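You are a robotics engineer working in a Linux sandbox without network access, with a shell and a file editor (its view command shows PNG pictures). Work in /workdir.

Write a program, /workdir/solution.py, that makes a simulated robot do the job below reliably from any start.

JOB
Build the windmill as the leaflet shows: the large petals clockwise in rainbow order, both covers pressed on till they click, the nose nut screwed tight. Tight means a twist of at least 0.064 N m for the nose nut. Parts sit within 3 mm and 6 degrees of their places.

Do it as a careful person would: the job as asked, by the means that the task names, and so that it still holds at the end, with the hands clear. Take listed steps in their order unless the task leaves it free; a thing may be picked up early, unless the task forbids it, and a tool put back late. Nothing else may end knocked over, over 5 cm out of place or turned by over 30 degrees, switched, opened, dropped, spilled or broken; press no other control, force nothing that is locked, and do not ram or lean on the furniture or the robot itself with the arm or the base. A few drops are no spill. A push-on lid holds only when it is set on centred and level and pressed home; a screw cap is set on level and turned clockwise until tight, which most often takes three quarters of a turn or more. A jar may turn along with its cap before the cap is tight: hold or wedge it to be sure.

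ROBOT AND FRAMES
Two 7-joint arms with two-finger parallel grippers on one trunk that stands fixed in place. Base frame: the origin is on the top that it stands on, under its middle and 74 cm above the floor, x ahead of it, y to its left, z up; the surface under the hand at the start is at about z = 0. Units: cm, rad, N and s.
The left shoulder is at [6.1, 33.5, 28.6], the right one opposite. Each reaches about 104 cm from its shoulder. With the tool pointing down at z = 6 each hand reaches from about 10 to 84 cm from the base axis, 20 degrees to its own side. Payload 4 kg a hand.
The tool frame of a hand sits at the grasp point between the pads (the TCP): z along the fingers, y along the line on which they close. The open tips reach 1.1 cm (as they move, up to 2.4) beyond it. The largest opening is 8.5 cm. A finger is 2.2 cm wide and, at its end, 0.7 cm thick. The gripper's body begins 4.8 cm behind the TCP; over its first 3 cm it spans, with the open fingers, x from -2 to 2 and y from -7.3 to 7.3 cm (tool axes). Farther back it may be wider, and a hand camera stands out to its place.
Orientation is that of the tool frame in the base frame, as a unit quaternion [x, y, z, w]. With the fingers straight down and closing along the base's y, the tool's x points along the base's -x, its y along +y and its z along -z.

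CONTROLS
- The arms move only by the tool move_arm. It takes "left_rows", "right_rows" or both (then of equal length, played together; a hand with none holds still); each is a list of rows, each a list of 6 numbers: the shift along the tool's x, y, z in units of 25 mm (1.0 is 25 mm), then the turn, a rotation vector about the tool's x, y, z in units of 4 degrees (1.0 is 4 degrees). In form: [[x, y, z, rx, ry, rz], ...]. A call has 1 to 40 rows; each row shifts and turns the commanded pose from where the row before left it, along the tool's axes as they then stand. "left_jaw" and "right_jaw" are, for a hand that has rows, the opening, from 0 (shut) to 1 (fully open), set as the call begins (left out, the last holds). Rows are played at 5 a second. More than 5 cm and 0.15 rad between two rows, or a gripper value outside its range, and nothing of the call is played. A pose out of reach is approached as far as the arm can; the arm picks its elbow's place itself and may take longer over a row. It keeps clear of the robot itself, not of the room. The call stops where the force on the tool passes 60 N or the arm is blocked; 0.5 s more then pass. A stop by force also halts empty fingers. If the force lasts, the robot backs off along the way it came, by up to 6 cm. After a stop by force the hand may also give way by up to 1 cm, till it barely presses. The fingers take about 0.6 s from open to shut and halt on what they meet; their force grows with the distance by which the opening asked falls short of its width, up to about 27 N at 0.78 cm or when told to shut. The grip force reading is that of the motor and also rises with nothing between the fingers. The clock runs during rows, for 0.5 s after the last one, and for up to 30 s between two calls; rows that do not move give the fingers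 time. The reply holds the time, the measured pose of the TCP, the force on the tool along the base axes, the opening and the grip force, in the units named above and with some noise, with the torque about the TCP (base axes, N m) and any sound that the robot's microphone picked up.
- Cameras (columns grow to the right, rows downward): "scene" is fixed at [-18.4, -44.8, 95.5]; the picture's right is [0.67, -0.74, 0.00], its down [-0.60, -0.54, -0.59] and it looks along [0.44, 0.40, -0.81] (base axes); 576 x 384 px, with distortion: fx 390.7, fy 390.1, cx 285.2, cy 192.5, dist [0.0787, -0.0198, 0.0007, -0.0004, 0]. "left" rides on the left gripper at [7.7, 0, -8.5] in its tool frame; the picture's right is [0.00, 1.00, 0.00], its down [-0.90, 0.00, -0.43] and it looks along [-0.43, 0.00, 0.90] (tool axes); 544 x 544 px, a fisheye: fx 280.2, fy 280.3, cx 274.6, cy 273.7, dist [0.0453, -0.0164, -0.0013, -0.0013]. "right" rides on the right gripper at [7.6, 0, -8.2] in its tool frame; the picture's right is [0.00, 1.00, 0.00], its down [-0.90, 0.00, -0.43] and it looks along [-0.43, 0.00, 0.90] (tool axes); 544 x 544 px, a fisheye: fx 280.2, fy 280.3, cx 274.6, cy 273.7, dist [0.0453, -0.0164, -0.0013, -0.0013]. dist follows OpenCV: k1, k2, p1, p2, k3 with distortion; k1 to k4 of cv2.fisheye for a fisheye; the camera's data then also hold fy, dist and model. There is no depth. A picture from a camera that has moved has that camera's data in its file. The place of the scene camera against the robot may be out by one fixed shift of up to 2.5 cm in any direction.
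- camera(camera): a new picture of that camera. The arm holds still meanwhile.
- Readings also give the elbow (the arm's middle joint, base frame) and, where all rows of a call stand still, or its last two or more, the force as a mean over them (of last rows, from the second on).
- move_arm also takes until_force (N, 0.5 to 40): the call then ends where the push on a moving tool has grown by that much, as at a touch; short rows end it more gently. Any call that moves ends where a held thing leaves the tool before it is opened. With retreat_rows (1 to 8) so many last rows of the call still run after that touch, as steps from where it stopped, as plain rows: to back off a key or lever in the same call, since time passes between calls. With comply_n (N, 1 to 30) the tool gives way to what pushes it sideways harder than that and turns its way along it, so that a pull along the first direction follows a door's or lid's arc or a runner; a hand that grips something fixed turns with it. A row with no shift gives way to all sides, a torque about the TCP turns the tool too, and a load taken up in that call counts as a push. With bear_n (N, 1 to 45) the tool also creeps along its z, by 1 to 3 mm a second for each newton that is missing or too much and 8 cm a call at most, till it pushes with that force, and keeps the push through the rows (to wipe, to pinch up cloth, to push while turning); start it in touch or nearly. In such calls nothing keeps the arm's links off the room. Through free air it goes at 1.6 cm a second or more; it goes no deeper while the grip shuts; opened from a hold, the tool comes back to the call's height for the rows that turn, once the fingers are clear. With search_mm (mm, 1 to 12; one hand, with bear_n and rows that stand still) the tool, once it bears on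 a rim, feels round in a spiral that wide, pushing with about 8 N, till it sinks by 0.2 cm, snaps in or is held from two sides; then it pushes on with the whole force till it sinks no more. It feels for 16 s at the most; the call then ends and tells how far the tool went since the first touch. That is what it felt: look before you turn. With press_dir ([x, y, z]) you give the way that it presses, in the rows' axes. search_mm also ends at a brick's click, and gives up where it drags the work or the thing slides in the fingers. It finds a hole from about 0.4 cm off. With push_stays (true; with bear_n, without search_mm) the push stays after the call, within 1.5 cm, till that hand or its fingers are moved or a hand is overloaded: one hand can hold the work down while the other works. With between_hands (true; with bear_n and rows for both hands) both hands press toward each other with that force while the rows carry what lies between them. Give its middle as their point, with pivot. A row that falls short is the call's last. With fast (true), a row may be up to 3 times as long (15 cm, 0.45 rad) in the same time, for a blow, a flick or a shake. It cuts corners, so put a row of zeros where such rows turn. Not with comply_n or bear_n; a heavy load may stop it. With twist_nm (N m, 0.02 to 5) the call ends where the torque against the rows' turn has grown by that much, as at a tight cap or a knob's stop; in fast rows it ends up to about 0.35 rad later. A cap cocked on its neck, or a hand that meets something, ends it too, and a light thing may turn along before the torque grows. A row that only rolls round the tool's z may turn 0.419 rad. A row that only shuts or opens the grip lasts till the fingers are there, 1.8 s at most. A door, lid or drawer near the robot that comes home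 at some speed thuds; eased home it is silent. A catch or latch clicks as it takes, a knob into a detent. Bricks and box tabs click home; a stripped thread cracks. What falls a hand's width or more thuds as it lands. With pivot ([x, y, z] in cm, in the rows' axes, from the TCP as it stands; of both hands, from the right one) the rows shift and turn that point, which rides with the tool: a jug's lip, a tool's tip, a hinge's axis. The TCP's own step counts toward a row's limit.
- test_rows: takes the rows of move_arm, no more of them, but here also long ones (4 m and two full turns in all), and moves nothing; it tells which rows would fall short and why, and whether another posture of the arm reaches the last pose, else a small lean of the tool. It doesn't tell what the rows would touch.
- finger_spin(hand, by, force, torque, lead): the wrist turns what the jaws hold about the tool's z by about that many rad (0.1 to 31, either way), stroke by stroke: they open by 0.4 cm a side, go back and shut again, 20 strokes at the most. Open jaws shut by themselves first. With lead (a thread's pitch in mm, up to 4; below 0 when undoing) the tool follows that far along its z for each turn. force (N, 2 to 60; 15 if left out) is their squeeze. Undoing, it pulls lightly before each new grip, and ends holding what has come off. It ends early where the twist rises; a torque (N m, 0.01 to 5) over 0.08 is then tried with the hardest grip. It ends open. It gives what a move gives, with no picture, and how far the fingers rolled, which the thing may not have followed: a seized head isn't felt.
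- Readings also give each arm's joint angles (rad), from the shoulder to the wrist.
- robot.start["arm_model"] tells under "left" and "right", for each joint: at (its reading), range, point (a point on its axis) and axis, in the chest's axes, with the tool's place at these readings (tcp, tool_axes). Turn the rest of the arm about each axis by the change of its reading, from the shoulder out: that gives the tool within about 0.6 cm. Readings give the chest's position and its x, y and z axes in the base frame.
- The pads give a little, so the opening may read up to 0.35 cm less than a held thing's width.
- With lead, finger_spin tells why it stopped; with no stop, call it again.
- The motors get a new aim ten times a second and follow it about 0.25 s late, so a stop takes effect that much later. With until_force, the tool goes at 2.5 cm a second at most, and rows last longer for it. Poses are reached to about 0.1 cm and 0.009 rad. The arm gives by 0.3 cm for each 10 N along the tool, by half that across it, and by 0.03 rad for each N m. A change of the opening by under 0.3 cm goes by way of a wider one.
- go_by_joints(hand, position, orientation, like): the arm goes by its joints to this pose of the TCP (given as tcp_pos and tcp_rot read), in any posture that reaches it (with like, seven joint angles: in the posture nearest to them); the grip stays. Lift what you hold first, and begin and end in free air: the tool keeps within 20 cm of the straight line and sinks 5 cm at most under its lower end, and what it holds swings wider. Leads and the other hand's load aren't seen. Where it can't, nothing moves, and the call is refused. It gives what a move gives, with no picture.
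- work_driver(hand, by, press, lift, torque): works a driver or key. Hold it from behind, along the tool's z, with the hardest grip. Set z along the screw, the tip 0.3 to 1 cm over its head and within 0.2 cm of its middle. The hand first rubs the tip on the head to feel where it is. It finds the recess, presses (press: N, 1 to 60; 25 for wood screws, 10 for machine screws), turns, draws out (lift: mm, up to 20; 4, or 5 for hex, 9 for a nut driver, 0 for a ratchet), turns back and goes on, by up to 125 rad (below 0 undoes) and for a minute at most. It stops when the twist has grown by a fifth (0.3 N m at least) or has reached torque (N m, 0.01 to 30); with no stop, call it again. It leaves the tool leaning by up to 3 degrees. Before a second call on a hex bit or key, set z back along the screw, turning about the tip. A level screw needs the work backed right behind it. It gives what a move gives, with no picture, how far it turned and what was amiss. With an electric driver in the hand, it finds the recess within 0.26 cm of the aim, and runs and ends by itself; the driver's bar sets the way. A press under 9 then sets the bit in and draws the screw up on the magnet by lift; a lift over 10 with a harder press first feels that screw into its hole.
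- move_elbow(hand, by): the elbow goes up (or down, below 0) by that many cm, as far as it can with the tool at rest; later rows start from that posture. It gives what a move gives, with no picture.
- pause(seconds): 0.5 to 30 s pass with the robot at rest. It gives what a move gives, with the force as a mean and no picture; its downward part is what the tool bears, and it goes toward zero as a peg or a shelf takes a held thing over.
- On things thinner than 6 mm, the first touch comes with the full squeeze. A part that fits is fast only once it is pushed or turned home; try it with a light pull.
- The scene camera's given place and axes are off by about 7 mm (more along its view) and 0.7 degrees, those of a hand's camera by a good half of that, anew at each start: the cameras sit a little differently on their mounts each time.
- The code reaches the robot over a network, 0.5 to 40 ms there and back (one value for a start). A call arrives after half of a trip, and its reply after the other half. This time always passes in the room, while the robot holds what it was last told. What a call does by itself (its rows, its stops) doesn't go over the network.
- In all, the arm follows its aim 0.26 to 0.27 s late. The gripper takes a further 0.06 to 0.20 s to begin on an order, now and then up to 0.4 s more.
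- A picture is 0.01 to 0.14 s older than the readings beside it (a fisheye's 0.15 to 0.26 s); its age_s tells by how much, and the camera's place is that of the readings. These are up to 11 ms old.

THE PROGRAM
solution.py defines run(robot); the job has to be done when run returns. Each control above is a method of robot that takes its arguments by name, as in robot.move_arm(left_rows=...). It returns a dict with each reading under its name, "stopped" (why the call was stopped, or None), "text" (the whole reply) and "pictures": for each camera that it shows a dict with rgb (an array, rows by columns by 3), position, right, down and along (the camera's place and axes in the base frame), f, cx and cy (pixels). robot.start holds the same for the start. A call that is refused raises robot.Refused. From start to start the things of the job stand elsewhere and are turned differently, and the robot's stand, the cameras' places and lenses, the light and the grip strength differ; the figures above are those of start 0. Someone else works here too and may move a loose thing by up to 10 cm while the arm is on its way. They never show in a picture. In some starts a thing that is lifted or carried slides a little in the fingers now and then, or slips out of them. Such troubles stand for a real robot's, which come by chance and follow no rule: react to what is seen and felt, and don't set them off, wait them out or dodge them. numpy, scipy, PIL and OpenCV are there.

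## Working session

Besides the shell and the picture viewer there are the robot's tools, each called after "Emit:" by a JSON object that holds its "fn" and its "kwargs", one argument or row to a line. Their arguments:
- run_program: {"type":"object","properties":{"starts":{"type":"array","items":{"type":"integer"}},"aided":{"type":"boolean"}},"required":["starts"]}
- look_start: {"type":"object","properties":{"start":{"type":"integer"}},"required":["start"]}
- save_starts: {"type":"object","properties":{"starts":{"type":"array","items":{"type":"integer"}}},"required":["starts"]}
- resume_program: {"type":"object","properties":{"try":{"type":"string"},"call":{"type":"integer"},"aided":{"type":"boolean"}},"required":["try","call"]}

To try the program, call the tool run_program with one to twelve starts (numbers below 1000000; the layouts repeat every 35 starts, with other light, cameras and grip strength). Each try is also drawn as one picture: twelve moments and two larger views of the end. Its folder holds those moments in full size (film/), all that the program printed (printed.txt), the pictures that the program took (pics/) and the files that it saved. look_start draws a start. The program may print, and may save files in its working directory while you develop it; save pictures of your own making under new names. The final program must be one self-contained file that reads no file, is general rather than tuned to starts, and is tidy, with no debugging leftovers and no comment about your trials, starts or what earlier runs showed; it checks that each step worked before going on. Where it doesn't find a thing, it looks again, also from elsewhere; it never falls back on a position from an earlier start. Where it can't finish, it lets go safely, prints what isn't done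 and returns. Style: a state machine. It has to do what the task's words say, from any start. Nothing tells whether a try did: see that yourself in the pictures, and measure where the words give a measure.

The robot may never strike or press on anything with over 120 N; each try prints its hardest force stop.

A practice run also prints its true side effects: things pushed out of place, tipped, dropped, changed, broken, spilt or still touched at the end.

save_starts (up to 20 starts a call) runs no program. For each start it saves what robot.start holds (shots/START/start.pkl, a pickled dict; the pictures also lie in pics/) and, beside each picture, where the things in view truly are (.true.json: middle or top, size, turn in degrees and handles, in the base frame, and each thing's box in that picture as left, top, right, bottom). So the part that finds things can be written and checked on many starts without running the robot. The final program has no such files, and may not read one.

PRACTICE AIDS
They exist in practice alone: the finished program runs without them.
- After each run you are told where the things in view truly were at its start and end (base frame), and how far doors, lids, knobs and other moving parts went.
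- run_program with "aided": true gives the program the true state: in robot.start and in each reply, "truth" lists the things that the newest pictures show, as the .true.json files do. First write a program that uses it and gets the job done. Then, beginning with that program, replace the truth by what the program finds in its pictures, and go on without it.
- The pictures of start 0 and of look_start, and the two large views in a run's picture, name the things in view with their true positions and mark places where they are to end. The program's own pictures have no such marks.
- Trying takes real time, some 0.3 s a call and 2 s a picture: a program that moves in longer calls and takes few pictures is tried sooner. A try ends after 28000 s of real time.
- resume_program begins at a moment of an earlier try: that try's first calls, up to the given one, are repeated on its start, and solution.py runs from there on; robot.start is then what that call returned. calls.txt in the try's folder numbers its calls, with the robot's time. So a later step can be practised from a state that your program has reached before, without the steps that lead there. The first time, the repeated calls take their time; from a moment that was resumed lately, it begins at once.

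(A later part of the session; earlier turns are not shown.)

```bash
cd /workdir && cat src/k_job.py
```

```text
# ----------------------------------------------------------------------------------------------
# The job, as a state machine
# ----------------------------------------------------------------------------------------------

ATTEMPTS = 12
NUT_TWIST, NUT_PITCH_MM = 0.08, 0.8
# Where the left hand looks, the right one opposite: a spot from the axle's foot, a distance, a side and a lean.
OUTLOOKS = [(10, 36, 0, 40, 120, -10), (-12, 34, 0, 38, 60, -10), (-10, 4, 0, 38, 30, -10),
            (0, 0, 9, 20, 70, 20), (0, 0, 9, 20, -70, 20)]
# The offsets at which a part is tried, one after the other, where it catches.
PROBES = [np.zeros(3)] * 2 + [circle(r, 0, 6)[k] for r in (0.14, 0.28) for k in (0, 2, 4, 5, 1, 3)]


class State(enum.Enum):
    """Each state is the method of Job with its name, which returns the next state."""

    (SURVEY, CHOOSE, SEARCH, PICK, DECIDE, HAND_OVER, LAY_DOWN, INSERT, PRESS, TIGHTEN, LET_GO, INSPECT,
     RECOVER, FINISH) = range(14)


class Job:
    def __init__(self, robot):
        self.robot, self.bench, self.room = robot, Bench(), Room()
        self.arms = left, right = Arm(robot, "left", self.room), Arm(robot, "right", self.room)
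        left.other, right.other = right, left
        self.random = np.random.default_rng(5)
        self.part = self.arm = self.reach = self.seat = None
        self.clearing, self.clear_of_rotor = False, set()
        self.attempts, self.searches = collections.Counter(), collections.Counter()
        self.failed_grips = []
        self.setbacks = self.passes = 0
        self.nut_turned = 0.0

    def run(self, state=State.SURVEY):
        while state:
            try:
                state = getattr(self, state.name.lower())()
            except Exception as trouble:  # whatever goes wrong, the hands must let go and get clear
                print(f"{self.part.name if self.part else 'survey'}: {trouble}")
                if state is State.FINISH:
                    return
                if state in (State.PICK, State.HAND_OVER, State.INSERT):
                    self.blame_grip()
                self.attempts[self.part] += 1
                self.setbacks += 1
                state = State.RECOVER if self.attempts[self.part] < ATTEMPTS else State.FINISH

    def blame_grip(self):
        """Makes the present grip, and those like it, a worse choice for this part from now on."""
        self.failed_grips.append((self.part, self.arm.side, self.arm.grip.pose))

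    # Looking

    def screens(self, arm):
        """What may hide things from an arm's camera, besides its own gripper."""
        return [arm.other.gripper] + [a.carried for a in self.arms if a.load]

    def look(self, arm):
        view = arm.look()
        self.bench.notice(view, self.screens(arm))
        return view

    def look_round(self, variation):
        """Pictures of the whole table, and of the axle from near by."""
        views = []
        for arm in self.arms:
            arm.other.park()
            s = arm.chain.sign
            for x, y, z, distance, side, lean in OUTLOOKS:
                dx, dy, more_side, more_lean = variation * self.random.uniform([-9, -9, -70, 0], [9, 9, 70, 35])
                spot = self.room.axle + [x + dx, s * y + dy, z * (1 - variation)]
                views.append(look_at(arm, spot, distance, rad(s * side + more_side), rad(lean + more_lean)))
        return [view for view in views if view]

    def look_near(self, arm, spot, distance, lean):
        """Pictures of a spot from three sides."""
        arm.other.park()
        views = [look_at(arm, spot, distance, rad(side), rad(lean)) for side in (-70, 70, 180)]
        return [view for view in views if view]

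    def survey(self):
        views = [View(self.robot.start, arm.camera) for arm in self.arms]
        for view in views:
            mount_from_fingers(view)
        cradle = find_cradle(views)
        for arm in self.arms:
            if not cradle:
                spot = self.random.uniform([25, 0, 0], [40, 25 * arm.chain.sign, 0])
                views += self.look_near(arm, spot, 45, 0)
                cradle = find_cradle(views)
        if not cradle:
            raise Trouble("the cradle is not in sight")
        self.room.axle = cradle.pose[:3, 3]
        views += self.look_round(0)
        self.bench.calibrate(cradle, views)
        self.room.axle, self.room.leaflet = self.bench.foot, self.bench.leaflet.pose
        self.bench.find_parts(views)
        return State.CHOOSE

    def sought(self):
        """The lost parts that are needed now, or that have not yet been looked for twice."""
        return [p for p in self.bench.lost if p is self.part or self.searches[p] < 2]

    def search(self):
        """Looks for a lost part: round the place where it was last seen, else all over."""
        bench, part = self.bench, self.sought()[0]
        spot = bench.last_seen.pop(part, None)
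        self.searches[part] += 1
        if spot is None:
            views = self.look_round(1)
        else:
            arm = min(self.arms, key=lambda a: abs(length(spot - a.chain.shoulder) - 45))
            views = self.look_near(arm, spot * [1, 1, 0], 30, 15)
        for view in views:
            bench.notice(view, [])
        lost = bench.lost
        if self.part in lost:
            bench.find_in_seat(self.part, views)
        bench.find_parts(views)
        self.clear_of_rotor -= set(lost)
        for found in set(lost) - set(bench.lost):
            self.searches[found] = 0
            note("found", found.name, found.middle, np.round(tilt_of(found.pose), 2))  #D
        if self.part.pose is None and part is self.part and spot is None:
            raise Trouble("it is not in sight")
        if self.part.pose is not None and self.part.shape not in (*COVERS, NUT):
            seat, aside, above, lean = bench.off_seat(self.part)
            if max(aside, above) < 0.35 and lean < 0.15:
                self.build_in(seat)
        return State.CHOOSE

    def surroundings(self, arm):
        return neighbours(arm.carried.middle, self.bench.others(), 20) + [arm.other.gripper]

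    def check_hold(self, arm, view):
        """Measures how the load sits in the fingers, with the other hand's camera too if it has slid.

        Tells whether the hold is good enough to build the part in."""
        load, others, pads = arm.carried, self.surroundings(arm), arm.tool @ shift(z=1.6)
        snug = -0.5 < arm.opening - arm.grip.width < 0.35
        if support(load, [view], others)[1] < max(0.7 * support(load, [view], [])[1], 25):
            note("hold hidden", snug)  #D
            return snug
        sight = apply(inverse(pads), view.eye)
        axes = pads @ turn(Y * math.atan2(sight[0], sight[2]))
        held = refine(load, [view], others, HELD * [1, 1, 1, 1, 1 if load.shape is not NUT else 0.01, 1], axes)
        mark = likeness(held, [view], others)
        slid = likeness(refine(load, [view], others, SLIPPED, axes), [view], others) > mark + 0.2
        distance, angle = gap(pads, held.pose @ inverse(load.pose) @ pads)
        note("hold", np.round([mark, distance, angle], 2), slid, arm.opening)  #D
        if mark > LIKELY and distance < 0.25 and angle < 0.14 and not slid:
            arm.load = held.at(inverse(arm.tool) @ held.pose)
            return snug
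        across = math.atan2(*arm.tool[1::-1, 1]) - math.atan2(*(arm.other.chain.shoulder - load.middle)[1::-1])
        second = look_at(arm.other, load.middle, 22, wrap(across, np.pi) + np.pi, rad(45))
        arm.other.park()
        return self.find_hold(arm, [view, second] if second else [view]) and snug

    def find_hold(self, arm, views):
        """Finds the load anew between the pads; tells whether it did."""
        others = self.surroundings(arm) + [arm.gripper]
        seen = find_in_hand(arm.carried, arm.tool @ shift(z=1.6), views, others)
        note("find_hold", len(views), "%.2f" % likeness(seen, views, others), untwist(inverse(arm.tool @ shift(z=1.6)) @ seen.pose @ inverse(arm.carried.pose) @ arm.tool @ shift(z=1.6)).round(2))  #D
        if likeness(seen, views, others) < DOUBTFUL:
            return False
        arm.load = seen.at(inverse(arm.tool) @ seen.pose)
        return seen.shape is not NUT or not arm.grip.fitting or tilt_of(DOWN @ arm.load.pose) < 0.1

    # Planning

    def with_rotor(self, things):
        return things + [Thing("rotor", ROTOR, None, self.bench.axle.pose)]

    def in_the_way(self, part):
        """Whether the part would be hard to pick up once the large petals are on."""
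        things = self.bench.others(part)
        if length(part.middle[:2] - self.bench.foot[:2]) > 30:
            return False
        if is_covered(part, self.with_rotor(things)):
            return True
        now, later = (plan_take(self.arms, part, t, lambda *_: 0)[0] for t in (things, self.with_rotor(things)))
        return later > now + 3

    def plan(self, part, clearing):
        """Chooses the arm and the grip for a part by all that is to follow; tells whether there is a way."""
        bench, things, spots = self.bench, self.bench.others(part), free_spots(part, self.bench, part.middle)

        def onward(arm, limit):
            failures = sum(p is part and side == arm.side and sum(gap(grip, arm.grip.pose) * np.array([1, 4])) < 1.5
                           for p, side, grip in self.failed_grips)
            limit -= 2 * failures ** 2
            cost = limit if clearing else plan_insert(arm, part, bench, limit).cost
            if cost > PASSING_COST and not clearing:
                cost = min([cost] + [PASSING_COST + entry[0] for entry in partners(arm)])
            detour = 0 if clearing else RESTING_COST
            if cost > detour:
                cost = detour + plan_put(arm, *resting_places(arm, spots), things, 6, cost - detour).cost
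            return cost + 2 * failures ** 2 if cost < limit - 1e-6 else np.inf

        cost, arm, grip, reach = plan_take(self.arms, part, things, onward)
        if arm:
            self.part, self.clearing, self.arm, self.reach, arm.grip = part, clearing, arm, reach, grip
            note("PLAN", part.name, "clearing" * clearing, arm.side, "cost %.1f" % cost, "w", grip.width, "dir", (-grip.pose[:3, 2]).round(2), part.middle.round(0))  #D
        return arm is not None

    def choose(self):
        """The next part in the leaflet's order, after any that the large petals would shut in."""
        bench = self.bench
        if not bench.waiting:
            return State.FINISH
        self.part = bench.waiting[0]
        if self.sought():
            return State.SEARCH
        for part in bench.loose[1:] if self.part.shape is LARGE_PETAL else ():
            if part not in self.clear_of_rotor and self.attempts[part] < 4 and self.in_the_way(part):
                if self.plan(part, clearing=True):
                    return State.PICK
            self.clear_of_rotor.add(part)
        if not self.plan(self.part, clearing=False):
            bench.lose(self.part)
            raise Trouble("there is no way to pick it up")
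        return State.PICK

    # Handling

    def pick(self):
        arm, part, bench, way = self.arm, self.part, self.bench, self.reach.way
        held, nearby = inverse(way[0]) @ part.pose, neighbours(part.middle, bench.loose, 20)
        self.setbacks = self.passes = 0
        arm.other.park()
        arm.set_opening(arm.grip.opening)
        arm.go(self.reach.q)
        views = [self.look(arm)]
        if not set(nearby) & set(bench.lost):
            arm.glide(*way[-2:0:-1], way[0] @ shift(z=-3), until_force=10)
            views.append(self.look(arm))
        if part.pose is not None:
            bench.confirm(part, views)
        if set(nearby) & set(bench.lost):
            raise Trouble("something is no longer where it was")
        place, lift = part.pose, first_lift(part, bench.others(part))
        seat, aside, above, _ = bench.off_seat(part) if part.shape in (*COVERS, NUT) else (None, np.inf, 0, 0)
        bench.lose(part)
        self.take(arm, place, held)
        if aside < 0.4 and above < 0.8 and arm.grip.fitting:
            self.seat, arm.heard = seat, ""
            return State.TIGHTEN if part.shape is NUT else State.PRESS
        if lift[:2].any():
            arm.glide(moved(arm.tool, lift[2] * Z), moved(arm.tool, lift), until_force=6)
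        arm.rise(5)
        return State.DECIDE

    def take(self, arm, place, held):
        """Moves in on the part and shuts the fingers, which centre and square it between them."""
        target = place @ inverse(held)
        arm.glide(target @ shift(z=-1.8), until_force=8)
        arm.settle(target, until_force=6)
        if gap(arm.tool, target)[0] > 0.25:
            raise Trouble("the fingers met something on their way in")
        error = untwist(inverse(arm.tool) @ target) * [1, 0, 1, 0, 1, 0]
        arm.set_opening(0)
        note("shut", arm.opening, "of", arm.grip.width)  #D
        if not max(arm.grip.width - 0.45, EMPTY) < arm.opening < arm.grip.width + 0.3:
            arm.set_opening(max(arm.grip.opening, arm.opening + RELEASE))
            raise Trouble("the fingers did not close on it as they should")
        arm.load = self.part.at(twist(error) @ held)

    def release(self, arm, by=RELEASE, back=RETREAT):
        width, arm.load = max(arm.grip.width, arm.opening if arm.load else 0), None
        arm.set_opening(width + by)
        arm.back_off(back)

    def decide(self):
        """With the part in hand: on to its seat, to the other hand, or back onto the table."""
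        arm = self.arm
        if not self.check_hold(arm, self.look(arm)) or self.clearing or self.setbacks > 1:
            return State.LAY_DOWN
        limit = np.inf if self.passes else PASSING_COST + 3
        self.reach = plan_insert(arm.alone, self.part, self.bench, limit, leeway=0.25)
        if self.reach.way:
            return State.INSERT
        return State.HAND_OVER if self.passes < 2 else State.LAY_DOWN

    def hand_over(self):
        giver, taker, part = self.arm, self.arm.other, self.part
        offers = []
        for cost, grip, relative in partners(giver)[:10]:
            loaded = taker.alone.supposing(load=part.at(inverse(grip.pose)), grip=grip, opening=grip.width)
            offers.append((cost + plan_insert(loaded, part, self.bench, PASSING_COST).cost, grip, relative))
        for _, taker.grip, relative in sorted(offers, key=lambda offer: offer[0])[:4]:
            meeting = plan_pass(giver, relative, taker.grip)
            if meeting:
                break
        else:
            return State.LAY_DOWN
        (posture, reach), held = meeting, inverse(relative) @ giver.load.pose
        self.passes += 1
        giver.go(posture)
        taker.set_opening(taker.grip.opening)
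        taker.go(reach.q)
        taker.glide(*reach.way[-2:0:-1], giver.carried.pose @ inverse(held) @ shift(z=-4), until_force=10)
        expected = giver.load.pose
        if not self.find_hold(giver, [giver.look(), taker.look()]):
            raise Trouble("it is not seen between the hands")
        room = hand_gap(giver.load.pose @ inverse(held), taker.grip.opening, gripper_bulk(giver.opening).cloud)
        if room < 0.1 or gap(expected, giver.load.pose)[1] > 0.3:
            raise Trouble("it has slid too far for the other hand")
        self.take(taker, giver.carried.pose, held)
        self.arm = taker
        self.release(giver, PLAY, 11)
        giver.park()
        return State.DECIDE

    def lay_down(self):
        """Lays the part on a free stretch of the table, so that it is easy to pick up again."""
        arm, part, bench = self.arm, self.part, self.bench
        self.attempts[part] += 1
        if not self.clearing:
            self.blame_grip()
        seats, costs = resting_places(arm, free_spots(part, bench, arm.carried.middle))
        costs += self.setbacks * self.random.random(len(costs))
        for _ in range(8):
            reach = plan_put(arm.alone, seats, costs, bench.others(), 6, np.inf)
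            if not reach.way:
                raise Trouble("there is no place to lay it down")
            seat = seats[reach.choice]
            stable = any(length(seat[2, :3] - rest[2, :3]) < 0.05 for rest in part.shape.rests)
            if not stable or plan_take(self.arms, part.at(seat), self.with_rotor(bench.others()),
                                       lambda a, _: 0 if is_handy(a.grip, part.shape) else np.inf)[0] < 3:
                break
            costs[reach.choice] += 5
        arm.other.park()
        arm.go(reach.q)
        arm.glide(*reach.way[-2:0:-1], moved(reach.way[0], 1.5 * Z), until_force=4)
        arm.glide(moved(reach.way[0], -0.1 * Z), step=0.2, until_force=2.5)
        place = arm.carried.pose
        note("rest", stable, untwist(inverse(seat) @ place).round(2))  #D
        bench.place(part, moved(place, -lowest_point(part.shape, place) * Z))
        if not stable or gap(place, seat)[0] > 0.3:
            bench.lose(part)
        self.clear_of_rotor.add(part)
        self.release(arm)
        self.look(arm)
        arm.rise()
        return State.CHOOSE if self.attempts[part] < ATTEMPTS else State.FINISH

    # Building

    def over_seat(self, height, aside=0 * Z):
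        """The tool pose that holds the part at a height above its seat."""
        return moved(self.seat @ inverse(self.arm.load.pose), height * Z + aside)

    @property
    def height(self):
        return (self.arm.carried.pose - self.seat)[2, 3]

    def pass_gate(self, gate, centre):
        """Feels for the way past a place where the part may catch. Gives the offset at which it went through."""
        for probe in PROBES:
            self.arm.settle(self.over_seat(gate + 0.3, centre + probe), until_force=6)
            reply = self.arm.glide(self.over_seat(gate - 0.45, centre + probe), step=0.15, until_force=4)
            note("gate", np.round(gate, 2), np.round(centre + probe, 2)[:2], reply["stopped"], untwist(inverse(self.seat) @ self.arm.carried.pose).round(2))  #D
            if not reply["stopped"] or self.part.shape is NUT and self.height < gate - 0.25:
                return centre + probe
            gate = max(gate, self.height - 0.1)
        raise Trouble("it does not go in")

    def insert(self):
        """Threads the part onto the axle, or sets it into its socket, and takes it down to its seat."""
        arm, part, bench, reach = self.arm, self.part, self.bench, self.reach
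        gates, self.seat = gates_of(part.shape), bench.seats(part)[reach.choice]
        arm.other.park()
        arm.go(reach.q)
        hover = self.over_seat(gates[0] + 1)
        arm.glide(*[t for t in reach.way[-2:0:-1] if t[2, 3] > hover[2, 3] + 1], hover, until_force=8)
        view = self.look(arm)
        if not self.check_hold(arm, view):
            raise Trouble("it sits badly in the fingers")
        if part.shape in HUBS:
            bench.follow_hub(bench.hub_of(part), [view], self.screens(arm))
            self.seat = bench.seats(part)[reach.choice]
        distance, angle = gap(hover, self.over_seat(gates[0] + 1))
        if distance > 0.8 or angle > 0.2:
            raise Trouble("it or its seat has shifted")
        arm.heard, aside = "", 0 * Z
        for gate in gates:
            aside = self.pass_gate(gate, aside)
        enough, most = {LARGE_PETAL: (0.3, 0.9), SMALL_PETAL: (0.3, 0.9), NUT: (0.75, 0.75),
                        LARGE_COVER: (0.9, 1.3), SMALL_COVER: (0.9, 1.3)}.get(part.shape, (0.3, 2))
        for _ in range(4):
            if self.height > 1.5:
                arm.glide(self.over_seat(0.9, aside), step=0.5, until_force=6)
            arm.glide(self.over_seat(-0.3, aside), step=0.15, until_force=4)
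            note("down", untwist(inverse(self.seat) @ arm.carried.pose).round(2), arm.force, arm.heard)  #D
            if self.height < enough:
                break
            arm.rub()
        if self.height > most:
            raise Trouble("it does not go down into its seat")
        return State.TIGHTEN if part.shape is NUT else State.PRESS if part.shape in COVERS else State.LET_GO

    def press(self):
        """Presses a cover on till it clicks: first as it is held, then with the fingertips on its plate."""
        arm = self.arm
        self.bench.lose(self.part, self.seat[:3, 3])
        arm.load = None
        for force, gripping in ((10, True), (18, True), (18, False), (30, False), (40, False)):
            if "snap" in arm.heard:
                break
            if not gripping:
                arm.set_opening(arm.grip.width + RELEASE)
                arm.lower(1.2, 4)
            arm.rub()
            arm.lower(1 + force / 12, force, step=0.2)
            note("press", force, arm.tool[2, 3], arm.force, arm.heard)  #D
            arm.ease()
        return State.LET_GO

    def tighten(self):
        """Screws the nut on till the twist rises, and tries once more to make sure that it turns no further."""
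        arm, stops = self.arm, 0
        lowest = self.over_seat(0)[2, 3]
        self.bench.lose(self.part, self.seat[:3, 3])
        arm.load = None
        for _ in range(12):
            reply = arm.call("finger_spin", hand=arm.side, by=9, force=20, torque=NUT_TWIST, lead=NUT_PITCH_MM)
            self.nut_turned += reply["fingers rolled"]
            stops = stops + 1 if "twist" in (reply["stopped"] or "") else 0
            note("spin", reply["fingers rolled"], reply["stopped"], arm.tool[:3, 3] - self.bench.foot, arm.heard)  #D
            if stops > 1 and reply["fingers rolled"] < 0.4:
                return State.LET_GO
            if stops and self.nut_turned < 12:
                arm.call("finger_spin", hand=arm.side, by=-self.nut_turned - 1, force=20, lead=-NUT_PITCH_MM)
                self.nut_turned = stops = 0
            arm.settle(shift(*self.seat[:2, 3], max(arm.tool[2, 3], lowest)) @ turn(Z * yaw_of(arm.tool @ DOWN)) @ DOWN,
                       until_force=6)
        raise Trouble("it does not get tight")

    def build_in(self, seat):
        self.bench.build_in(self.part, seat)
        if len(self.bench.built) > 2:
            self.room.rotor_top = max(p.cloud[:, 2].max() for p in self.bench.built)

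    def let_go(self):
        """Leaves the part in its seat and looks at it. Before a cover goes on, and at the end, all is inspected."""
        arm, part, bench = self.arm, self.part, self.bench
        arm.ease()
        self.build_in(self.seat)
        self.release(arm)
        view = self.look(arm)
        if part.shape in SOCKETS or part.shape in HUBS:
            bench.follow_hub(part if part.shape in SOCKETS else bench.hub_of(part), [view], [])
        seated = "snap" in arm.heard if part.shape in COVERS else bench.is_seated(part, [view], 0.55)
        arm.rise()
        return State.CHOOSE if seated and bench.waiting and bench.waiting[0].shape not in COVERS else State.INSPECT

    def inspect(self):
        """Looks from three sides whether the uppermost parts are in their seats; one that is not counts as lost."""
        part, bench = self.part, self.bench
        views = self.look_near(self.arm, np.r_[bench.foot[:2], part.middle[2]], 22, 35)
        hub = bench.hub_of(part) if part.shape in HUBS else part if part.shape in SOCKETS else None
        if hub:
            bench.follow_hub(hub, views, [])
        for self.part in bench.petals_of(hub) if part.shape in HUBS else [part]:
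            if bench.is_seated(self.part, views, 0.35) is False:
                bench.lose(self.part)
                raise Trouble("it is not in its seat")
        if part.shape in COVERS:
            print(f"{part.name}: it is down in its seat, but no click was heard")
        return State.CHOOSE

    # When things go wrong, and the end

    def recover(self):
        """Gets both hands into free air, the empty one first."""
        for arm in self.arms:
            if arm.has_dropped:
                self.bench.lose(self.part, arm.carried.middle)
                arm.load = None
        for arm in sorted(self.arms, key=lambda a: a.load is not None):
            arm.ease()
            if not arm.load and arm.clearance(arm.q, arm.hand_balls()) < 0:
                arm.set_opening(max(arm.opening + RELEASE, 2))
                arm.back_off(RETREAT)
            arm.rise(3 if arm.load else 0)
        if any(arm.load for arm in self.arms):
            return State.DECIDE
        return State.CHOOSE if self.bench.fixtures else State.SURVEY

    def set_down(self):
        """The last resort with a part in hand: straight down till it touches something."""
        self.arm.lower(max(lowest_point(self.part.shape, self.arm.carried.pose), 0.1), 3, step=0.5)
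        self.release(self.arm)
        self.arm.rise()

    def finish(self):
        """Lets go of what is still held, takes the hands away and tells what is not done."""
        for step in (self.recover, self.lay_down, self.set_down):
            with contextlib.suppress(Trouble):
                if step == self.recover or any(arm.load for arm in self.arms):
                    step()
        for arm in self.arms:
            with contextlib.suppress(Trouble):
                arm.park()
        missing = ", ".join(part.name for part in self.bench.waiting)
        print(f"Not built in: {missing}." if missing else "The windmill is built.")


def run(robot):
    Job(robot).run()
```

```bash
cd /workdir && cat src/a_geom.py src/b_shape.py src/c_kit.py src/d_view.py
```

```text
import collections
import contextlib
import copy
import enum
import itertools
import math
from dataclasses import dataclass
from functools import cached_property, lru_cache

import cv2
import numpy as np
from scipy.interpolate import CubicSpline
from scipy.spatial import ConvexHull, cKDTree
from scipy.spatial.distance import cdist
from scipy.spatial.transform import Rotation

# ----------------------------------------------------------------------------------------------
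# Geometry. Lengths are in cm, angles in rad; a pose is a 4 x 4 matrix.
# ----------------------------------------------------------------------------------------------

rad = math.radians
X, Y, Z = np.eye(3)


def unit(v):
    return v / (np.linalg.norm(v, axis=-1, keepdims=True) + 1e-12)


def length(v):
    return np.linalg.norm(v, axis=-1)


def wrap(angle, period=2 * np.pi):
    return (angle + period / 2) % period - period / 2


def pose(position=(0, 0, 0), rotation=None):
    t = np.eye(4)
    t[:3, 3] = position
    if rotation is not None:
        t[:3, :3] = rotation
    return t


def shift(x=0.0, y=0.0, z=0.0):
    return pose((x, y, z))


def turn(vector):
    return pose(rotation=cv2.Rodrigues(np.asarray(vector, float))[0])


def turn_vector(t):
    return Rotation.from_matrix(t[..., :3, :3]).as_rotvec()


def inverse(t):
    out = np.zeros_like(t)
    out[..., :3, :3] = np.swapaxes(t[..., :3, :3], -1, -2)
    out[..., :3, 3] = -np.einsum("...ji,...j->...i", t[..., :3, :3], t[..., :3, 3])
    out[..., 3, 3] = 1
    return out


def apply(t, points):
    return np.asarray(points, float) @ t[:3, :3].T + t[:3, 3]


def twist(six):
    """The pose made of a shift (first three) and a rotation vector (last three)."""
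    return shift(*six[:3]) @ turn(six[3:])


def untwist(t):
    return np.r_[t[:3, 3], turn_vector(t)]


def gap(a, b):
    """Distance and angle between two poses."""
    six = untwist(inverse(a) @ b)
    return length(six[:3]), length(six[3:])


def moved(t, vector):
    """The pose shifted along the base axes."""
    return pose(vector) @ t


def yaw_of(t):
    return math.atan2(t[1, 0] - t[0, 1], t[0, 0] + t[1, 1])


def tilt_of(t):
    return math.acos(np.clip(t[2, 2], -1, 1))


DOWN = turn(np.pi * Y)


# ----------------------------------------------------------------------------------------------
# Shapes: unions of convex solids, with the edges that a camera can see on them
# ----------------------------------------------------------------------------------------------

def box(x, y, z):
    return np.array(list(itertools.product(x, y, z)), float)


def circle(radius, z, n=32):
    a = np.arange(n) * 2 * np.pi / n
    return np.c_[radius * np.cos(a), radius * np.sin(a), np.full(n, z)]


def drum(*rings, n=32):
    """A round solid through rings given as (radius, height)."""
    return np.concatenate([circle(r, z, n) for r, z in rings])


def oblong(x, y, z):
    return np.array([[x[0], y[0], z], [x[1], y[0], z], [x[1], y[1], z], [x[0], y[1], z]], float)


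def ring_normal(ring):
    return unit(np.cross(ring - ring.mean(0), np.roll(ring, -1, 0) - ring.mean(0)).sum(0))


def slabs(ring):
    """Flat, convex solids that stand for a thin blade with this outline: two for its neck, one for the rest."""
    normal, count = ring_normal(ring), len(ring)
    for a, b in ((0, 3), (3, 6), (6, count // 2)):
        piece = ring[np.r_[a:b + 1, count - 1 - b:count - a]]
        flat = piece - np.outer((piece - piece.mean(0)) @ normal, normal)
        yield np.r_[flat + 0.05 * normal, flat - 0.05 * normal]


def hull_edges(hull):
    """The edges of a convex solid as (from, to, one face's normal, the other's, outward, sharp)."""
    for i, (face, near) in enumerate(zip(hull.simplices, hull.neighbors)):
        for k in range(3):
            n1, n2 = hull.equations[i, :3], hull.equations[near[k], :3]
            if near[k] > i and n1 @ n2 < 0.9999:
                yield hull.points[face[k - 1]], hull.points[face[k - 2]], n1, n2, unit(n1 + n2), n1 @ n2 < 0.5


def ring_edges(ring, is_blade):
    """The same for the outline of a blade or of a hole."""
    normal = ring_normal(ring)
    for a, b in zip(ring, np.roll(ring, -1, 0)):
        out = unit(np.cross(b - a, normal))
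        yield (a, b, normal, -normal, out, True) if is_blade else (a, b, normal, normal, -out, True)


class Shape:
    """solids: convex point sets. rims: outlines of holes. blades: outlines of thin sheets.

    sectors: how often it repeats round its axis. rests: pitch and roll, in degrees, as it lies on a table.
    Its lookalikes are the turns that leave a blade's outline as it is."""

    def __init__(self, solids, rims=(), blades=(), spacing=0.14, sectors=None, rests=((0, 0), (0, 90), (0, 180))):
        self.rests = [turn(Y * rad(pitch)) @ turn(X * rad(roll)) for pitch, roll in rests]
        self.solids, self.blades = list(solids), list(blades)
        self.phases = np.arange(0, 2 * np.pi / sectors - 1e-6, rad(10)) if sectors else [0.0]
        self.hulls = [ConvexHull(s) for s in self.solids + [s for b in blades for s in slabs(b)]]
        planes = [np.unique(h.equations.round(5), axis=0) for h in self.hulls]
        self.planes = np.concatenate(planes)
        self.first_plane = np.cumsum([0] + [len(p) for p in planes[:-1]])
        edges = [list(hull_edges(h)) for h in self.hulls[:len(solids)]]
        edges += [list(ring_edges(r, False)) for r in rims] + [list(ring_edges(b, True)) for b in blades]
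        owner = np.repeat(np.arange(len(edges)), [len(group) for group in edges])
        a, b, n1, n2, outward, sharp = (np.array(column) for column in zip(*itertools.chain(*edges)))
        counts = np.maximum(1, np.round(length(b - a) / spacing)).astype(int)
        which = np.repeat(np.arange(len(a)), counts)
        along = np.concatenate([(np.arange(c) + 0.5) / c for c in counts])
        self.points = a[which] + (b - a)[which] * along[:, None]
        self.tangents, self.normals = unit(b - a)[which], (n1[which], n2[which])
        self.outward, self.sharp = outward[which], sharp[which]
        self.frames = [np.r_[s, self.points[owner[which] == k]] for k, s in enumerate(self.solids)]
        corners = np.concatenate(self.solids + self.blades)
        self.corners = corners[ConvexHull(corners).vertices]
        self.middle = (corners.min(0) + corners.max(0)) / 2
        self.radius = length(corners - self.middle).max()
        centres = [blade.mean(0) for blade in blades]
        self.lookalikes = [pose(c) @ turn(X * np.pi) @ pose(-c) for c in centres]

    def hits(self, eye, points, short=0.0):
        """Whether the lines from the eye to the points, less a last bit, pass through the shape."""
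        far, rays = length(points - eye), unit(points - eye)
        near = length(np.cross(rays, self.middle - eye)) < self.radius
        out = np.zeros(len(points), bool)
        if near.any():
            slope = rays[near] @ self.planes[:, :3].T
            slope[np.abs(slope) < 1e-9] = 1e-9
            at = -(self.planes[:, :3] @ eye + self.planes[:, 3] + 0.012) / slope
            enter = np.maximum.reduceat(np.where(slope < 0, at, 0), self.first_plane, axis=1)
            leave = np.minimum.reduceat(np.where(slope > 0, at, 1e9), self.first_plane, axis=1)
            out[near] = ((enter < leave) & (enter < (far[near] - short)[:, None])).any(1)
        return out

    def distances(self, points):
        """A lower bound on the distance from each point to the shape, below zero inside it."""
        heights = points @ self.planes[:, :3].T + self.planes[:, 3]
        return np.maximum.reduceat(heights, self.first_plane, axis=-1).min(-1)

    def _scatter(self, count):
        """Random points on the outer surface, each with its normal times the area that it stands for."""
        triangles = np.concatenate([h.points[h.simplices] for h in self.hulls])
        normals = np.concatenate([h.equations[:, :3] for h in self.hulls])
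        areas = length(np.cross(triangles[:, 1] - triangles[:, 0], triangles[:, 2] - triangles[:, 0])) / 2
        random = np.random.default_rng(0)
        which = random.choice(len(areas), count, p=areas / areas.sum())
        points = np.einsum("nk,nkd->nd", random.dirichlet(np.ones(3), count), triangles[which])
        outer = self.distances(points + 0.02 * normals[which]) > 0
        return points[outer], normals[which][outer] * areas.sum() / count

    @cached_property
    def skin(self):
        """Evenly spread surface points, with their normals times the areas that they stand for."""
        points, normals = self._scatter(6000)
        chosen, nearest = [0], length(points - points[0])
        while len(chosen) < 170:
            chosen.append(nearest.argmax())
            nearest = np.minimum(nearest, length(points - points[chosen[-1]]))
        areas = np.bincount(cKDTree(points[chosen]).query(points)[1], length(normals))
        return points[chosen].astype(np.float32), (unit(normals[chosen]) * areas[:, None]).astype(np.float32)

    @cached_property
    def cloud(self):
        """Points all over the surface, about 3 mm apart, those on edges first."""
        points = np.concatenate(self.solids + [self.points, self._scatter(12000)[0]])
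        return points[np.unique(np.floor(points / 0.3), axis=0, return_index=True)[1]]


# ----------------------------------------------------------------------------------------------
# The kit, the things around it and the gripper
# ----------------------------------------------------------------------------------------------

BORE = 0.39
AXLE_TOP, AXLE_SHOULDER, AXLE_FOOT = 15.28, 14.24, 2.6
SOCKET_TOP, BOSS_TOP, SPIGOT_TOP = 1.98, 3.5, 4.05
PEG_LENGTH, HEAD_TOP, HEAD_LENGTH, HEAD_WIDTH = 1.71, 1.44, 1.56, 1.17
MOUTH = oblong((-0.645, 0.645), (-0.445, 0.445), 0)


def socket_poses(count, radius):
    return [turn(Z * 2 * np.pi * k / count) @ shift(radius, 0, SOCKET_TOP) for k in range(count)]


def hub_shape(radius, sockets):
    solids = [drum((radius, 0), (radius, 0.3), n=48), drum((1.1, 0.3), (1.1, BOSS_TOP)),
              drum((0.6, BOSS_TOP), (0.6, SPIGOT_TOP), n=24)]
    solids += [apply(s, box((-0.93, 0.93), (-0.73, 0.73), (0.3 - SOCKET_TOP, 0))) for s in sockets]
    rims = [circle(BORE, SPIGOT_TOP, 16)] + [apply(s, MOUTH) for s in sockets]
    return Shape(solids, rims, sectors=len(sockets))


def cover_shape(radius):
    return Shape([drum((radius, 0), (radius, 0.3), n=48), drum((1.18, 0.3), (1.18, 1.5))], [circle(BORE, 1.5, 16)])


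def petal_shape(root, span, height, pitch, widths, bulges, rests):
    """A head with a peg under it, and a pitched blade along x."""
    x = root + span * np.array([0, .05, .12, .2, .3, .42, .54, .66, .77, .86, .93, .975, 1])
    half = np.c_[x, np.r_[widths, 0], bulges]
    knots = np.r_[half, half[-2::-1] * [1, -1, 1]]
    run = np.r_[0, np.cumsum(length(np.diff(knots, axis=0)))]
    outline = CubicSpline(run, knots)(np.interp(np.arange(0, len(run) - 0.99, 1 / 3), np.arange(len(run)), run))
    head = box((-HEAD_LENGTH / 2, HEAD_LENGTH / 2), (-HEAD_WIDTH / 2, HEAD_WIDTH / 2), (0, HEAD_TOP))
    peg = np.r_[box((-0.6, 0.6), (-0.39, 0.39), (0.15 - PEG_LENGTH, 0)),
                oblong((-0.48, 0.48), (-0.27, 0.27), -PEG_LENGTH)]
    return Shape([head, peg], blades=[apply(shift(z=height) @ turn(X * pitch), outline)], rests=rests)


def rack_shape(half, spacing):
    sockets = [shift(k * spacing, 0, 2.45) @ turn(Z * np.pi / 2) for k in (-1, 0, 1)]
    solids = [box((-half, half), (-1.38, 1.38), (0, 0.73))]
    solids += [apply(s, box((-1.135, 1.135), (-0.91, 0.91), (-1.72, 0))) for s in sockets]
    return Shape(solids, rims=[apply(s, MOUTH) for s in sockets], spacing=0.2)


LARGE_SOCKETS, SMALL_SOCKETS = socket_poses(6, 3.2), socket_poses(3, 2.3)
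COLLAR = Shape([drum((0.9, 0), (0.9, 1.4))], [circle(BORE, 1.4, 16)])
LARGE_HUB, SMALL_HUB = hub_shape(4.4, LARGE_SOCKETS), hub_shape(3.5, SMALL_SOCKETS)
SOCKETS = {LARGE_HUB: LARGE_SOCKETS, SMALL_HUB: SMALL_SOCKETS}
COVERS = LARGE_COVER, SMALL_COVER = cover_shape(4.0), cover_shape(3.1)
NUT = Shape([drum((1.3, 0), (1.3, 1.1)), drum((1.17, 1.1), (1.17, 1.8))])
LARGE_PETAL = petal_shape(
    0.786, 9.095, 0.866, 0.493, [.56, .66, 1.115, 1.756, 2.494, 3.246, 3.75, 3.884, 3.553, 2.861, 1.96, 1.047],
    [-.07, -.083, -.077, -.045, .016, .091, .145, .158, .121, .051, -.02, -.083, -.115],
    [(12, -37), (5, 152), (-23, 90), (-25, -115)])
SMALL_PETAL = petal_shape(
    0.65, 5.06, 0.8, -0.5, [.32, .515, .66, 1.008, 1.462, 1.895, 2.218, 2.31, 2.118, 1.715, 1.175, .62],
    [-.03, -.05, -.013, -.014, .016, .065, .08, .086, .07, .054, .007, -.02, -.022],
    [(-13, 81), (-15, 147), (-19, -90), (0, -168), (0, -132)])

AXLE = Shape([drum((0.35, AXLE_FOOT), (0.35, AXLE_SHOULDER), n=16),
              drum((0.25, AXLE_SHOULDER), (0.25, AXLE_TOP), n=16)])
CRADLE = Shape([
    box((-2.6, 17), (-3.47, 3.47), (0, 0.58)), box((-2.18, 3.39), (-2.2, 2.2), (0.58, 2.39)),
    box((-1.2, 2.3), (-1.2, 1.2), (0.58, AXLE_FOOT)),
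    apply(shift(z=1.65) @ turn(Y * np.pi / 2), drum((0.5, 2.3), (0.5, 25), (0.1, 27.3), n=16)),
    box((12, 14.5), (0.64, 1.74), (0.58, 2.1)), box((12, 14.5), (-1.74, -0.64), (0.58, 2.1))], spacing=0.25)
LARGE_RACK, SMALL_RACK = rack_shape(10.08, 8.5), rack_shape(7.5, 6.0)
LEAFLET = Shape([np.r_[oblong((-9.65, 9.65), (-21, 21), 0), oblong((-0.1, 0.1), (-21, 21), 26.5)]], spacing=0.7)
ROTOR = Shape([drum((13.3, 4.7), (13.3, 9.0)), drum((8.2, 9.0), (8.2, AXLE_TOP))], spacing=0.4)
MAST = Shape([drum((5.1, 0), (5.1, 5.5), n=16), box((-12, 7), (-3.4, 3.4), (5.5, 9.5)),
              apply(shift(-2), drum((2.2, 9.5), (2.2, 30), n=12))], spacing=1)
PLINTH = Shape([drum((4.8, 0), (4.8, 24), n=16)], spacing=1)

FULL_OPENING = 8.5


def finger_reach(opening):
    """How far the fingertips reach beyond the TCP."""
    return math.sqrt(5.75 ** 2 - (opening / 2 - 0.57) ** 2) - 3.33


def link(half_width, *joints):
    """A flat link around joints given as (y, z, radius)."""
    a = np.arange(8) * np.pi / 4
    return np.array([[x, y + r * np.cos(t), z + r * np.sin(t)]
                     for x in (-half_width, half_width) for y, z, r in joints for t in a])


@lru_cache(maxsize=None)
def _gripper(opening):
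    y, tip = opening / 2, finger_reach(opening)
    knuckle, heel = np.array([y + 0.75, tip - 4.45]), np.array([y + 2.55, tip - 5.1])
    root = np.array([1.32, -7.75])
    crank = 0.8 * (1 - opening / FULL_OPENING) - 0.12
    driver = np.array([3.06 + 3.17 * math.cos(crank), -8.35 + 3.17 * math.sin(crank)])
    finger = [box((-1.1, 1.1), (y, y + 0.7), (tip - 3.75, tip)),
              np.r_[box((-0.8, 0.8), (y + 0.7, y + 1.3), (tip - 3.75, tip - 1.0)),
                    oblong((-0.8, 0.8), (y + 0.7, y + 1.0), tip - 0.55)],
              link(1.1, (*knuckle, 0.6), (*heel, 0.5)),
              np.r_[link(1.5, (*knuckle, 0.6)), link(1.95, (*(0.7 * knuckle + 0.3 * root), 0.55), (*root, 0.6))],
              link(1.35, (*heel, 0.55), (*driver, 0.6)), link(0.7, (3.06, -8.35, 0.6), (*driver, 0.6))]
    body = [np.r_[oblong((-1.5, 1.5), (-2.1, 2.1), -4.8), oblong((-1.5, 1.5), (-3.8, 3.8), -8),
                  circle(3.75, -10.2, 16)],
            drum((3.75, -15), (3.75, -10.2), n=16), box((-5.3, -2.8), (-2.1, 2.1), (-11.7, -8.2))]
    behind = [apply(shift(7.9, 0, -9.7) @ turn(-Y * rad(25.5)), box((-1.3, 1.3), (-1.5, 1.5), (-1.2, 1.3))),
              np.r_[box((3.4, 3.6), (-0.6, 0.6), (-12.8, -11.6)), box((6.8, 7), (-0.6, 0.6), (-11, -9.8))],
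              box((3.5, 7.6), (-4.6, 4.6), (-17, -13.8)), drum((4.4, -24), (4.4, -15), n=12)]
    seen = finger + [s * [1, -1, 1] for s in finger] + body
    return Shape(seen, spacing=0.3), Shape(seen + behind, spacing=9)


def gripper_in_view(opening):
    return _gripper(round(min(max(opening, 0), FULL_OPENING), 1))[0]


def gripper_bulk(opening):
    return _gripper(round(min(max(opening, 0), FULL_OPENING), 1))[1]


# ----------------------------------------------------------------------------------------------
# Pictures
# ----------------------------------------------------------------------------------------------

CAMERA_AXES = turn(-Y * rad(25.5)) @ turn(Z * np.pi / 2)

COLOURS = WOOD, GLARE, BROWN, WHITE, BLACK, RED, ORANGE, YELLOW, GREEN, TEAL, BLUE, PURPLE = range(12)
# Each colour as a line in the plane of log(red / green) and log(blue / green), both taken against the wood.
TINTS = {WOOD: ((0.06, -0.14), (-0.1, 0.24)), WHITE: ((-0.2, 0.39), (-0.3, 0.52)),
         RED: ((0.35, 0.42), (1.05, 0.3)), ORANGE: ((0.25, 0.02), (0.45, -0.8)),
         YELLOW: ((-0.14, -0.33), (-0.08, -1.6)), GREEN: ((-0.65, 0.0), (-1.1, -0.6)),
         TEAL: ((-0.62, 0.42), (-1.7, 0.33)), BLUE: ((-0.5, 0.8), (-1.1, 1.05)), PURPLE: ((0.0, 0.85), (0.3, 1.35))}
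AKIN = {WHITE: (WHITE, BLACK, GLARE), BLACK: (BLACK, BROWN, WHITE), BROWN: (BROWN, BLACK),
        YELLOW: (YELLOW, GLARE), ORANGE: (ORANGE, GLARE)}


@lru_cache(maxsize=None)
def tint_table():
    """The nearest colour for tints from -2 to 2, in hundredths."""
    stretch = np.array([1.4, 1.0])
    grid = (np.stack(np.mgrid[0:401, 0:401], -1) / 100 - 2) * stretch
    distances = []
    for a, b in np.array(list(TINTS.values())) * stretch:
        along = np.clip((grid - a) @ (b - a) / ((b - a) @ (b - a)), 0, 1)
        distances.append(length(grid - a - along[..., None] * (b - a)))
    return np.array(list(TINTS), np.uint8)[np.argmin(distances, 0)]


def tool_pose(reply, side):
    return pose(reply[side + "_tcp_pos"], Rotation.from_quat(reply[side + "_tcp_rot"]).as_matrix())


class Camera:
    """A fisheye hand camera: its lens, and where it sits on the tool."""

    def __init__(self, reply, side):
        picture = reply["pictures"][side]
        self.side = side
        self.focal = np.array([picture["f"], picture["fy"]])
        self.centre = np.array([picture["cx"], picture["cy"]])
        self.lens = np.asarray(picture["dist"], float)[:4]
        self.size = np.array(np.shape(picture["rgb"])[1::-1])
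        self.mount = moved(CAMERA_AXES, apply(inverse(tool_pose(reply, side)), picture["position"]))
        self.wood = np.median(np.asarray(picture["rgb"])[40:290, 90:454].reshape(-1, 3), 0)
        self.grid = np.stack(np.meshgrid(*map(np.arange, self.size)), -1)

    def _stretch(self, angle):
        return 1 + angle ** 2 * np.polyval(self.lens[::-1], angle ** 2)

    def pixels(self, local):
        side = np.hypot(local[..., 0], local[..., 1]) + 1e-9
        angle = np.minimum(np.arctan2(side, local[..., 2]), 1.45)
        return local[..., :2] * (angle * self._stretch(angle) / side)[..., None] * self.focal + self.centre

    def rays(self, pixels):
        flat = (np.asarray(pixels, float) - self.centre) / self.focal
        bent = length(flat) + 1e-9
        angle = bent
        for _ in range(6):
            angle = bent / self._stretch(angle)
        return np.concatenate([flat * (np.sin(angle) / bent)[..., None], np.cos(angle)[..., None]], -1)

    def inside(self, pixels, border=4):
        square = ((pixels > border) & (pixels < self.size - border)).all(-1)
        return square & (length((pixels - self.centre) / self.focal) < 1.13)


class View:
    """One picture, with the pose of the tool that carried the camera."""

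    def __init__(self, reply, camera):
        picture = reply["pictures"][camera.side]
        u, _, vt = np.linalg.svd(np.array([picture["right"], picture["down"], picture["along"]], float).T)
        self.camera = camera
        self.tool = pose(reply[camera.side + "_tcp_pos"], u @ vt @ CAMERA_AXES[:3, :3].T)
        self.opening = reply[camera.side + "_gripper_width"]
        self.rgb = np.asarray(picture["rgb"])
        self.masks = {}

    @property
    def pose(self):
        return self.tool @ self.camera.mount

    @property
    def eye(self):
        return self.pose[:3, 3]

    @cached_property
    def smooth(self):
        return cv2.GaussianBlur(self.rgb.astype(np.float32), (0, 0), 0.6)

    @cached_property
    def colours(self):
        logs = np.log((self.smooth + 8) / (self.camera.wood + 8))
        tint = np.clip(np.round((logs[..., ::2] - logs[..., 1:2] + 2) * 100), 0, 400).astype(int)
        colours = tint_table()[tint[..., 0], tint[..., 1]]
        colours[(colours == WOOD) & (logs[..., 1] < -0.2) & (tint[..., 1] > 208)] = BROWN
        colours[(colours == WHITE) & (logs[..., 1] < -0.35)] = BLACK
        wooden = colours == WOOD
        if wooden.any():
            colours[wooden & (logs[..., 1] > np.percentile(logs[wooden, 1], 70) + 0.25)] = GLARE
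        return colours

    def showing(self, colour):
        """The pixels that may belong to a thing of this colour."""
        return np.isin(COLOURS, AKIN.get(colour, colour))[self.colours]

    def silhouette(self, shape, place, grow=0):
        mask = np.zeros(self.rgb.shape[:2], np.uint8)
        outlines = [self.pixels(apply(place, blade)) for blade in shape.blades]
        outlines += [cv2.convexHull(self.pixels(apply(place, f)).astype(np.float32))[:, 0] for f in shape.frames]
        for outline in outlines:
            cv2.fillPoly(mask, [np.round(outline * 8).astype(np.int32)], 1, shift=3)
        return grown(mask, grow)

    def covered(self, things):
        """The pixels that these things take up."""
        mask = np.zeros(self.rgb.shape[:2], bool)
        for thing in things:
            key = thing.shape, thing.pose.round(1).tobytes()
            if key not in self.masks:
                self.masks[key] = self.silhouette(thing.shape, thing.pose, 1)
            mask |= self.masks[key]
        return mask

    @cached_property
    def blind(self):
        """The pixels outside the lens or on the camera's own gripper."""
        return self.silhouette(gripper_in_view(self.opening), self.tool, 3) | ~self.camera.inside(self.camera.grid)

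    def pixels(self, points):
        return self.camera.pixels(apply(inverse(self.pose), points))

    def rays(self, pixels):
        return self.camera.rays(pixels) @ self.pose[:3, :3].T

    def on_level(self, pixels, z):
        rays, eye = self.rays(pixels), self.eye
        return eye + rays * ((z - eye[2]) / np.minimum(rays[..., 2], -1e-3))[..., None]


def sample(image, pixels):
    flat = pixels.reshape(len(pixels), -1, 2).astype(np.float32)
    out = cv2.remap(image, flat[..., 0], flat[..., 1], cv2.INTER_LINEAR, borderMode=cv2.BORDER_REPLICATE)
    return out.reshape(pixels.shape[:-1] + image.shape[2:])


def lookup(image, pixels):
    at = np.clip(np.round(pixels).astype(int), 0, np.array(image.shape[1::-1]) - 1)
    return image[at[..., 1], at[..., 0]]


def grown(mask, by):
    disc = cv2.getStructuringElement(cv2.MORPH_ELLIPSE, (2 * abs(by) + 1,) * 2)
    return (cv2.dilate if by > 0 else cv2.erode)(mask.astype(np.uint8), disc) > 0
```

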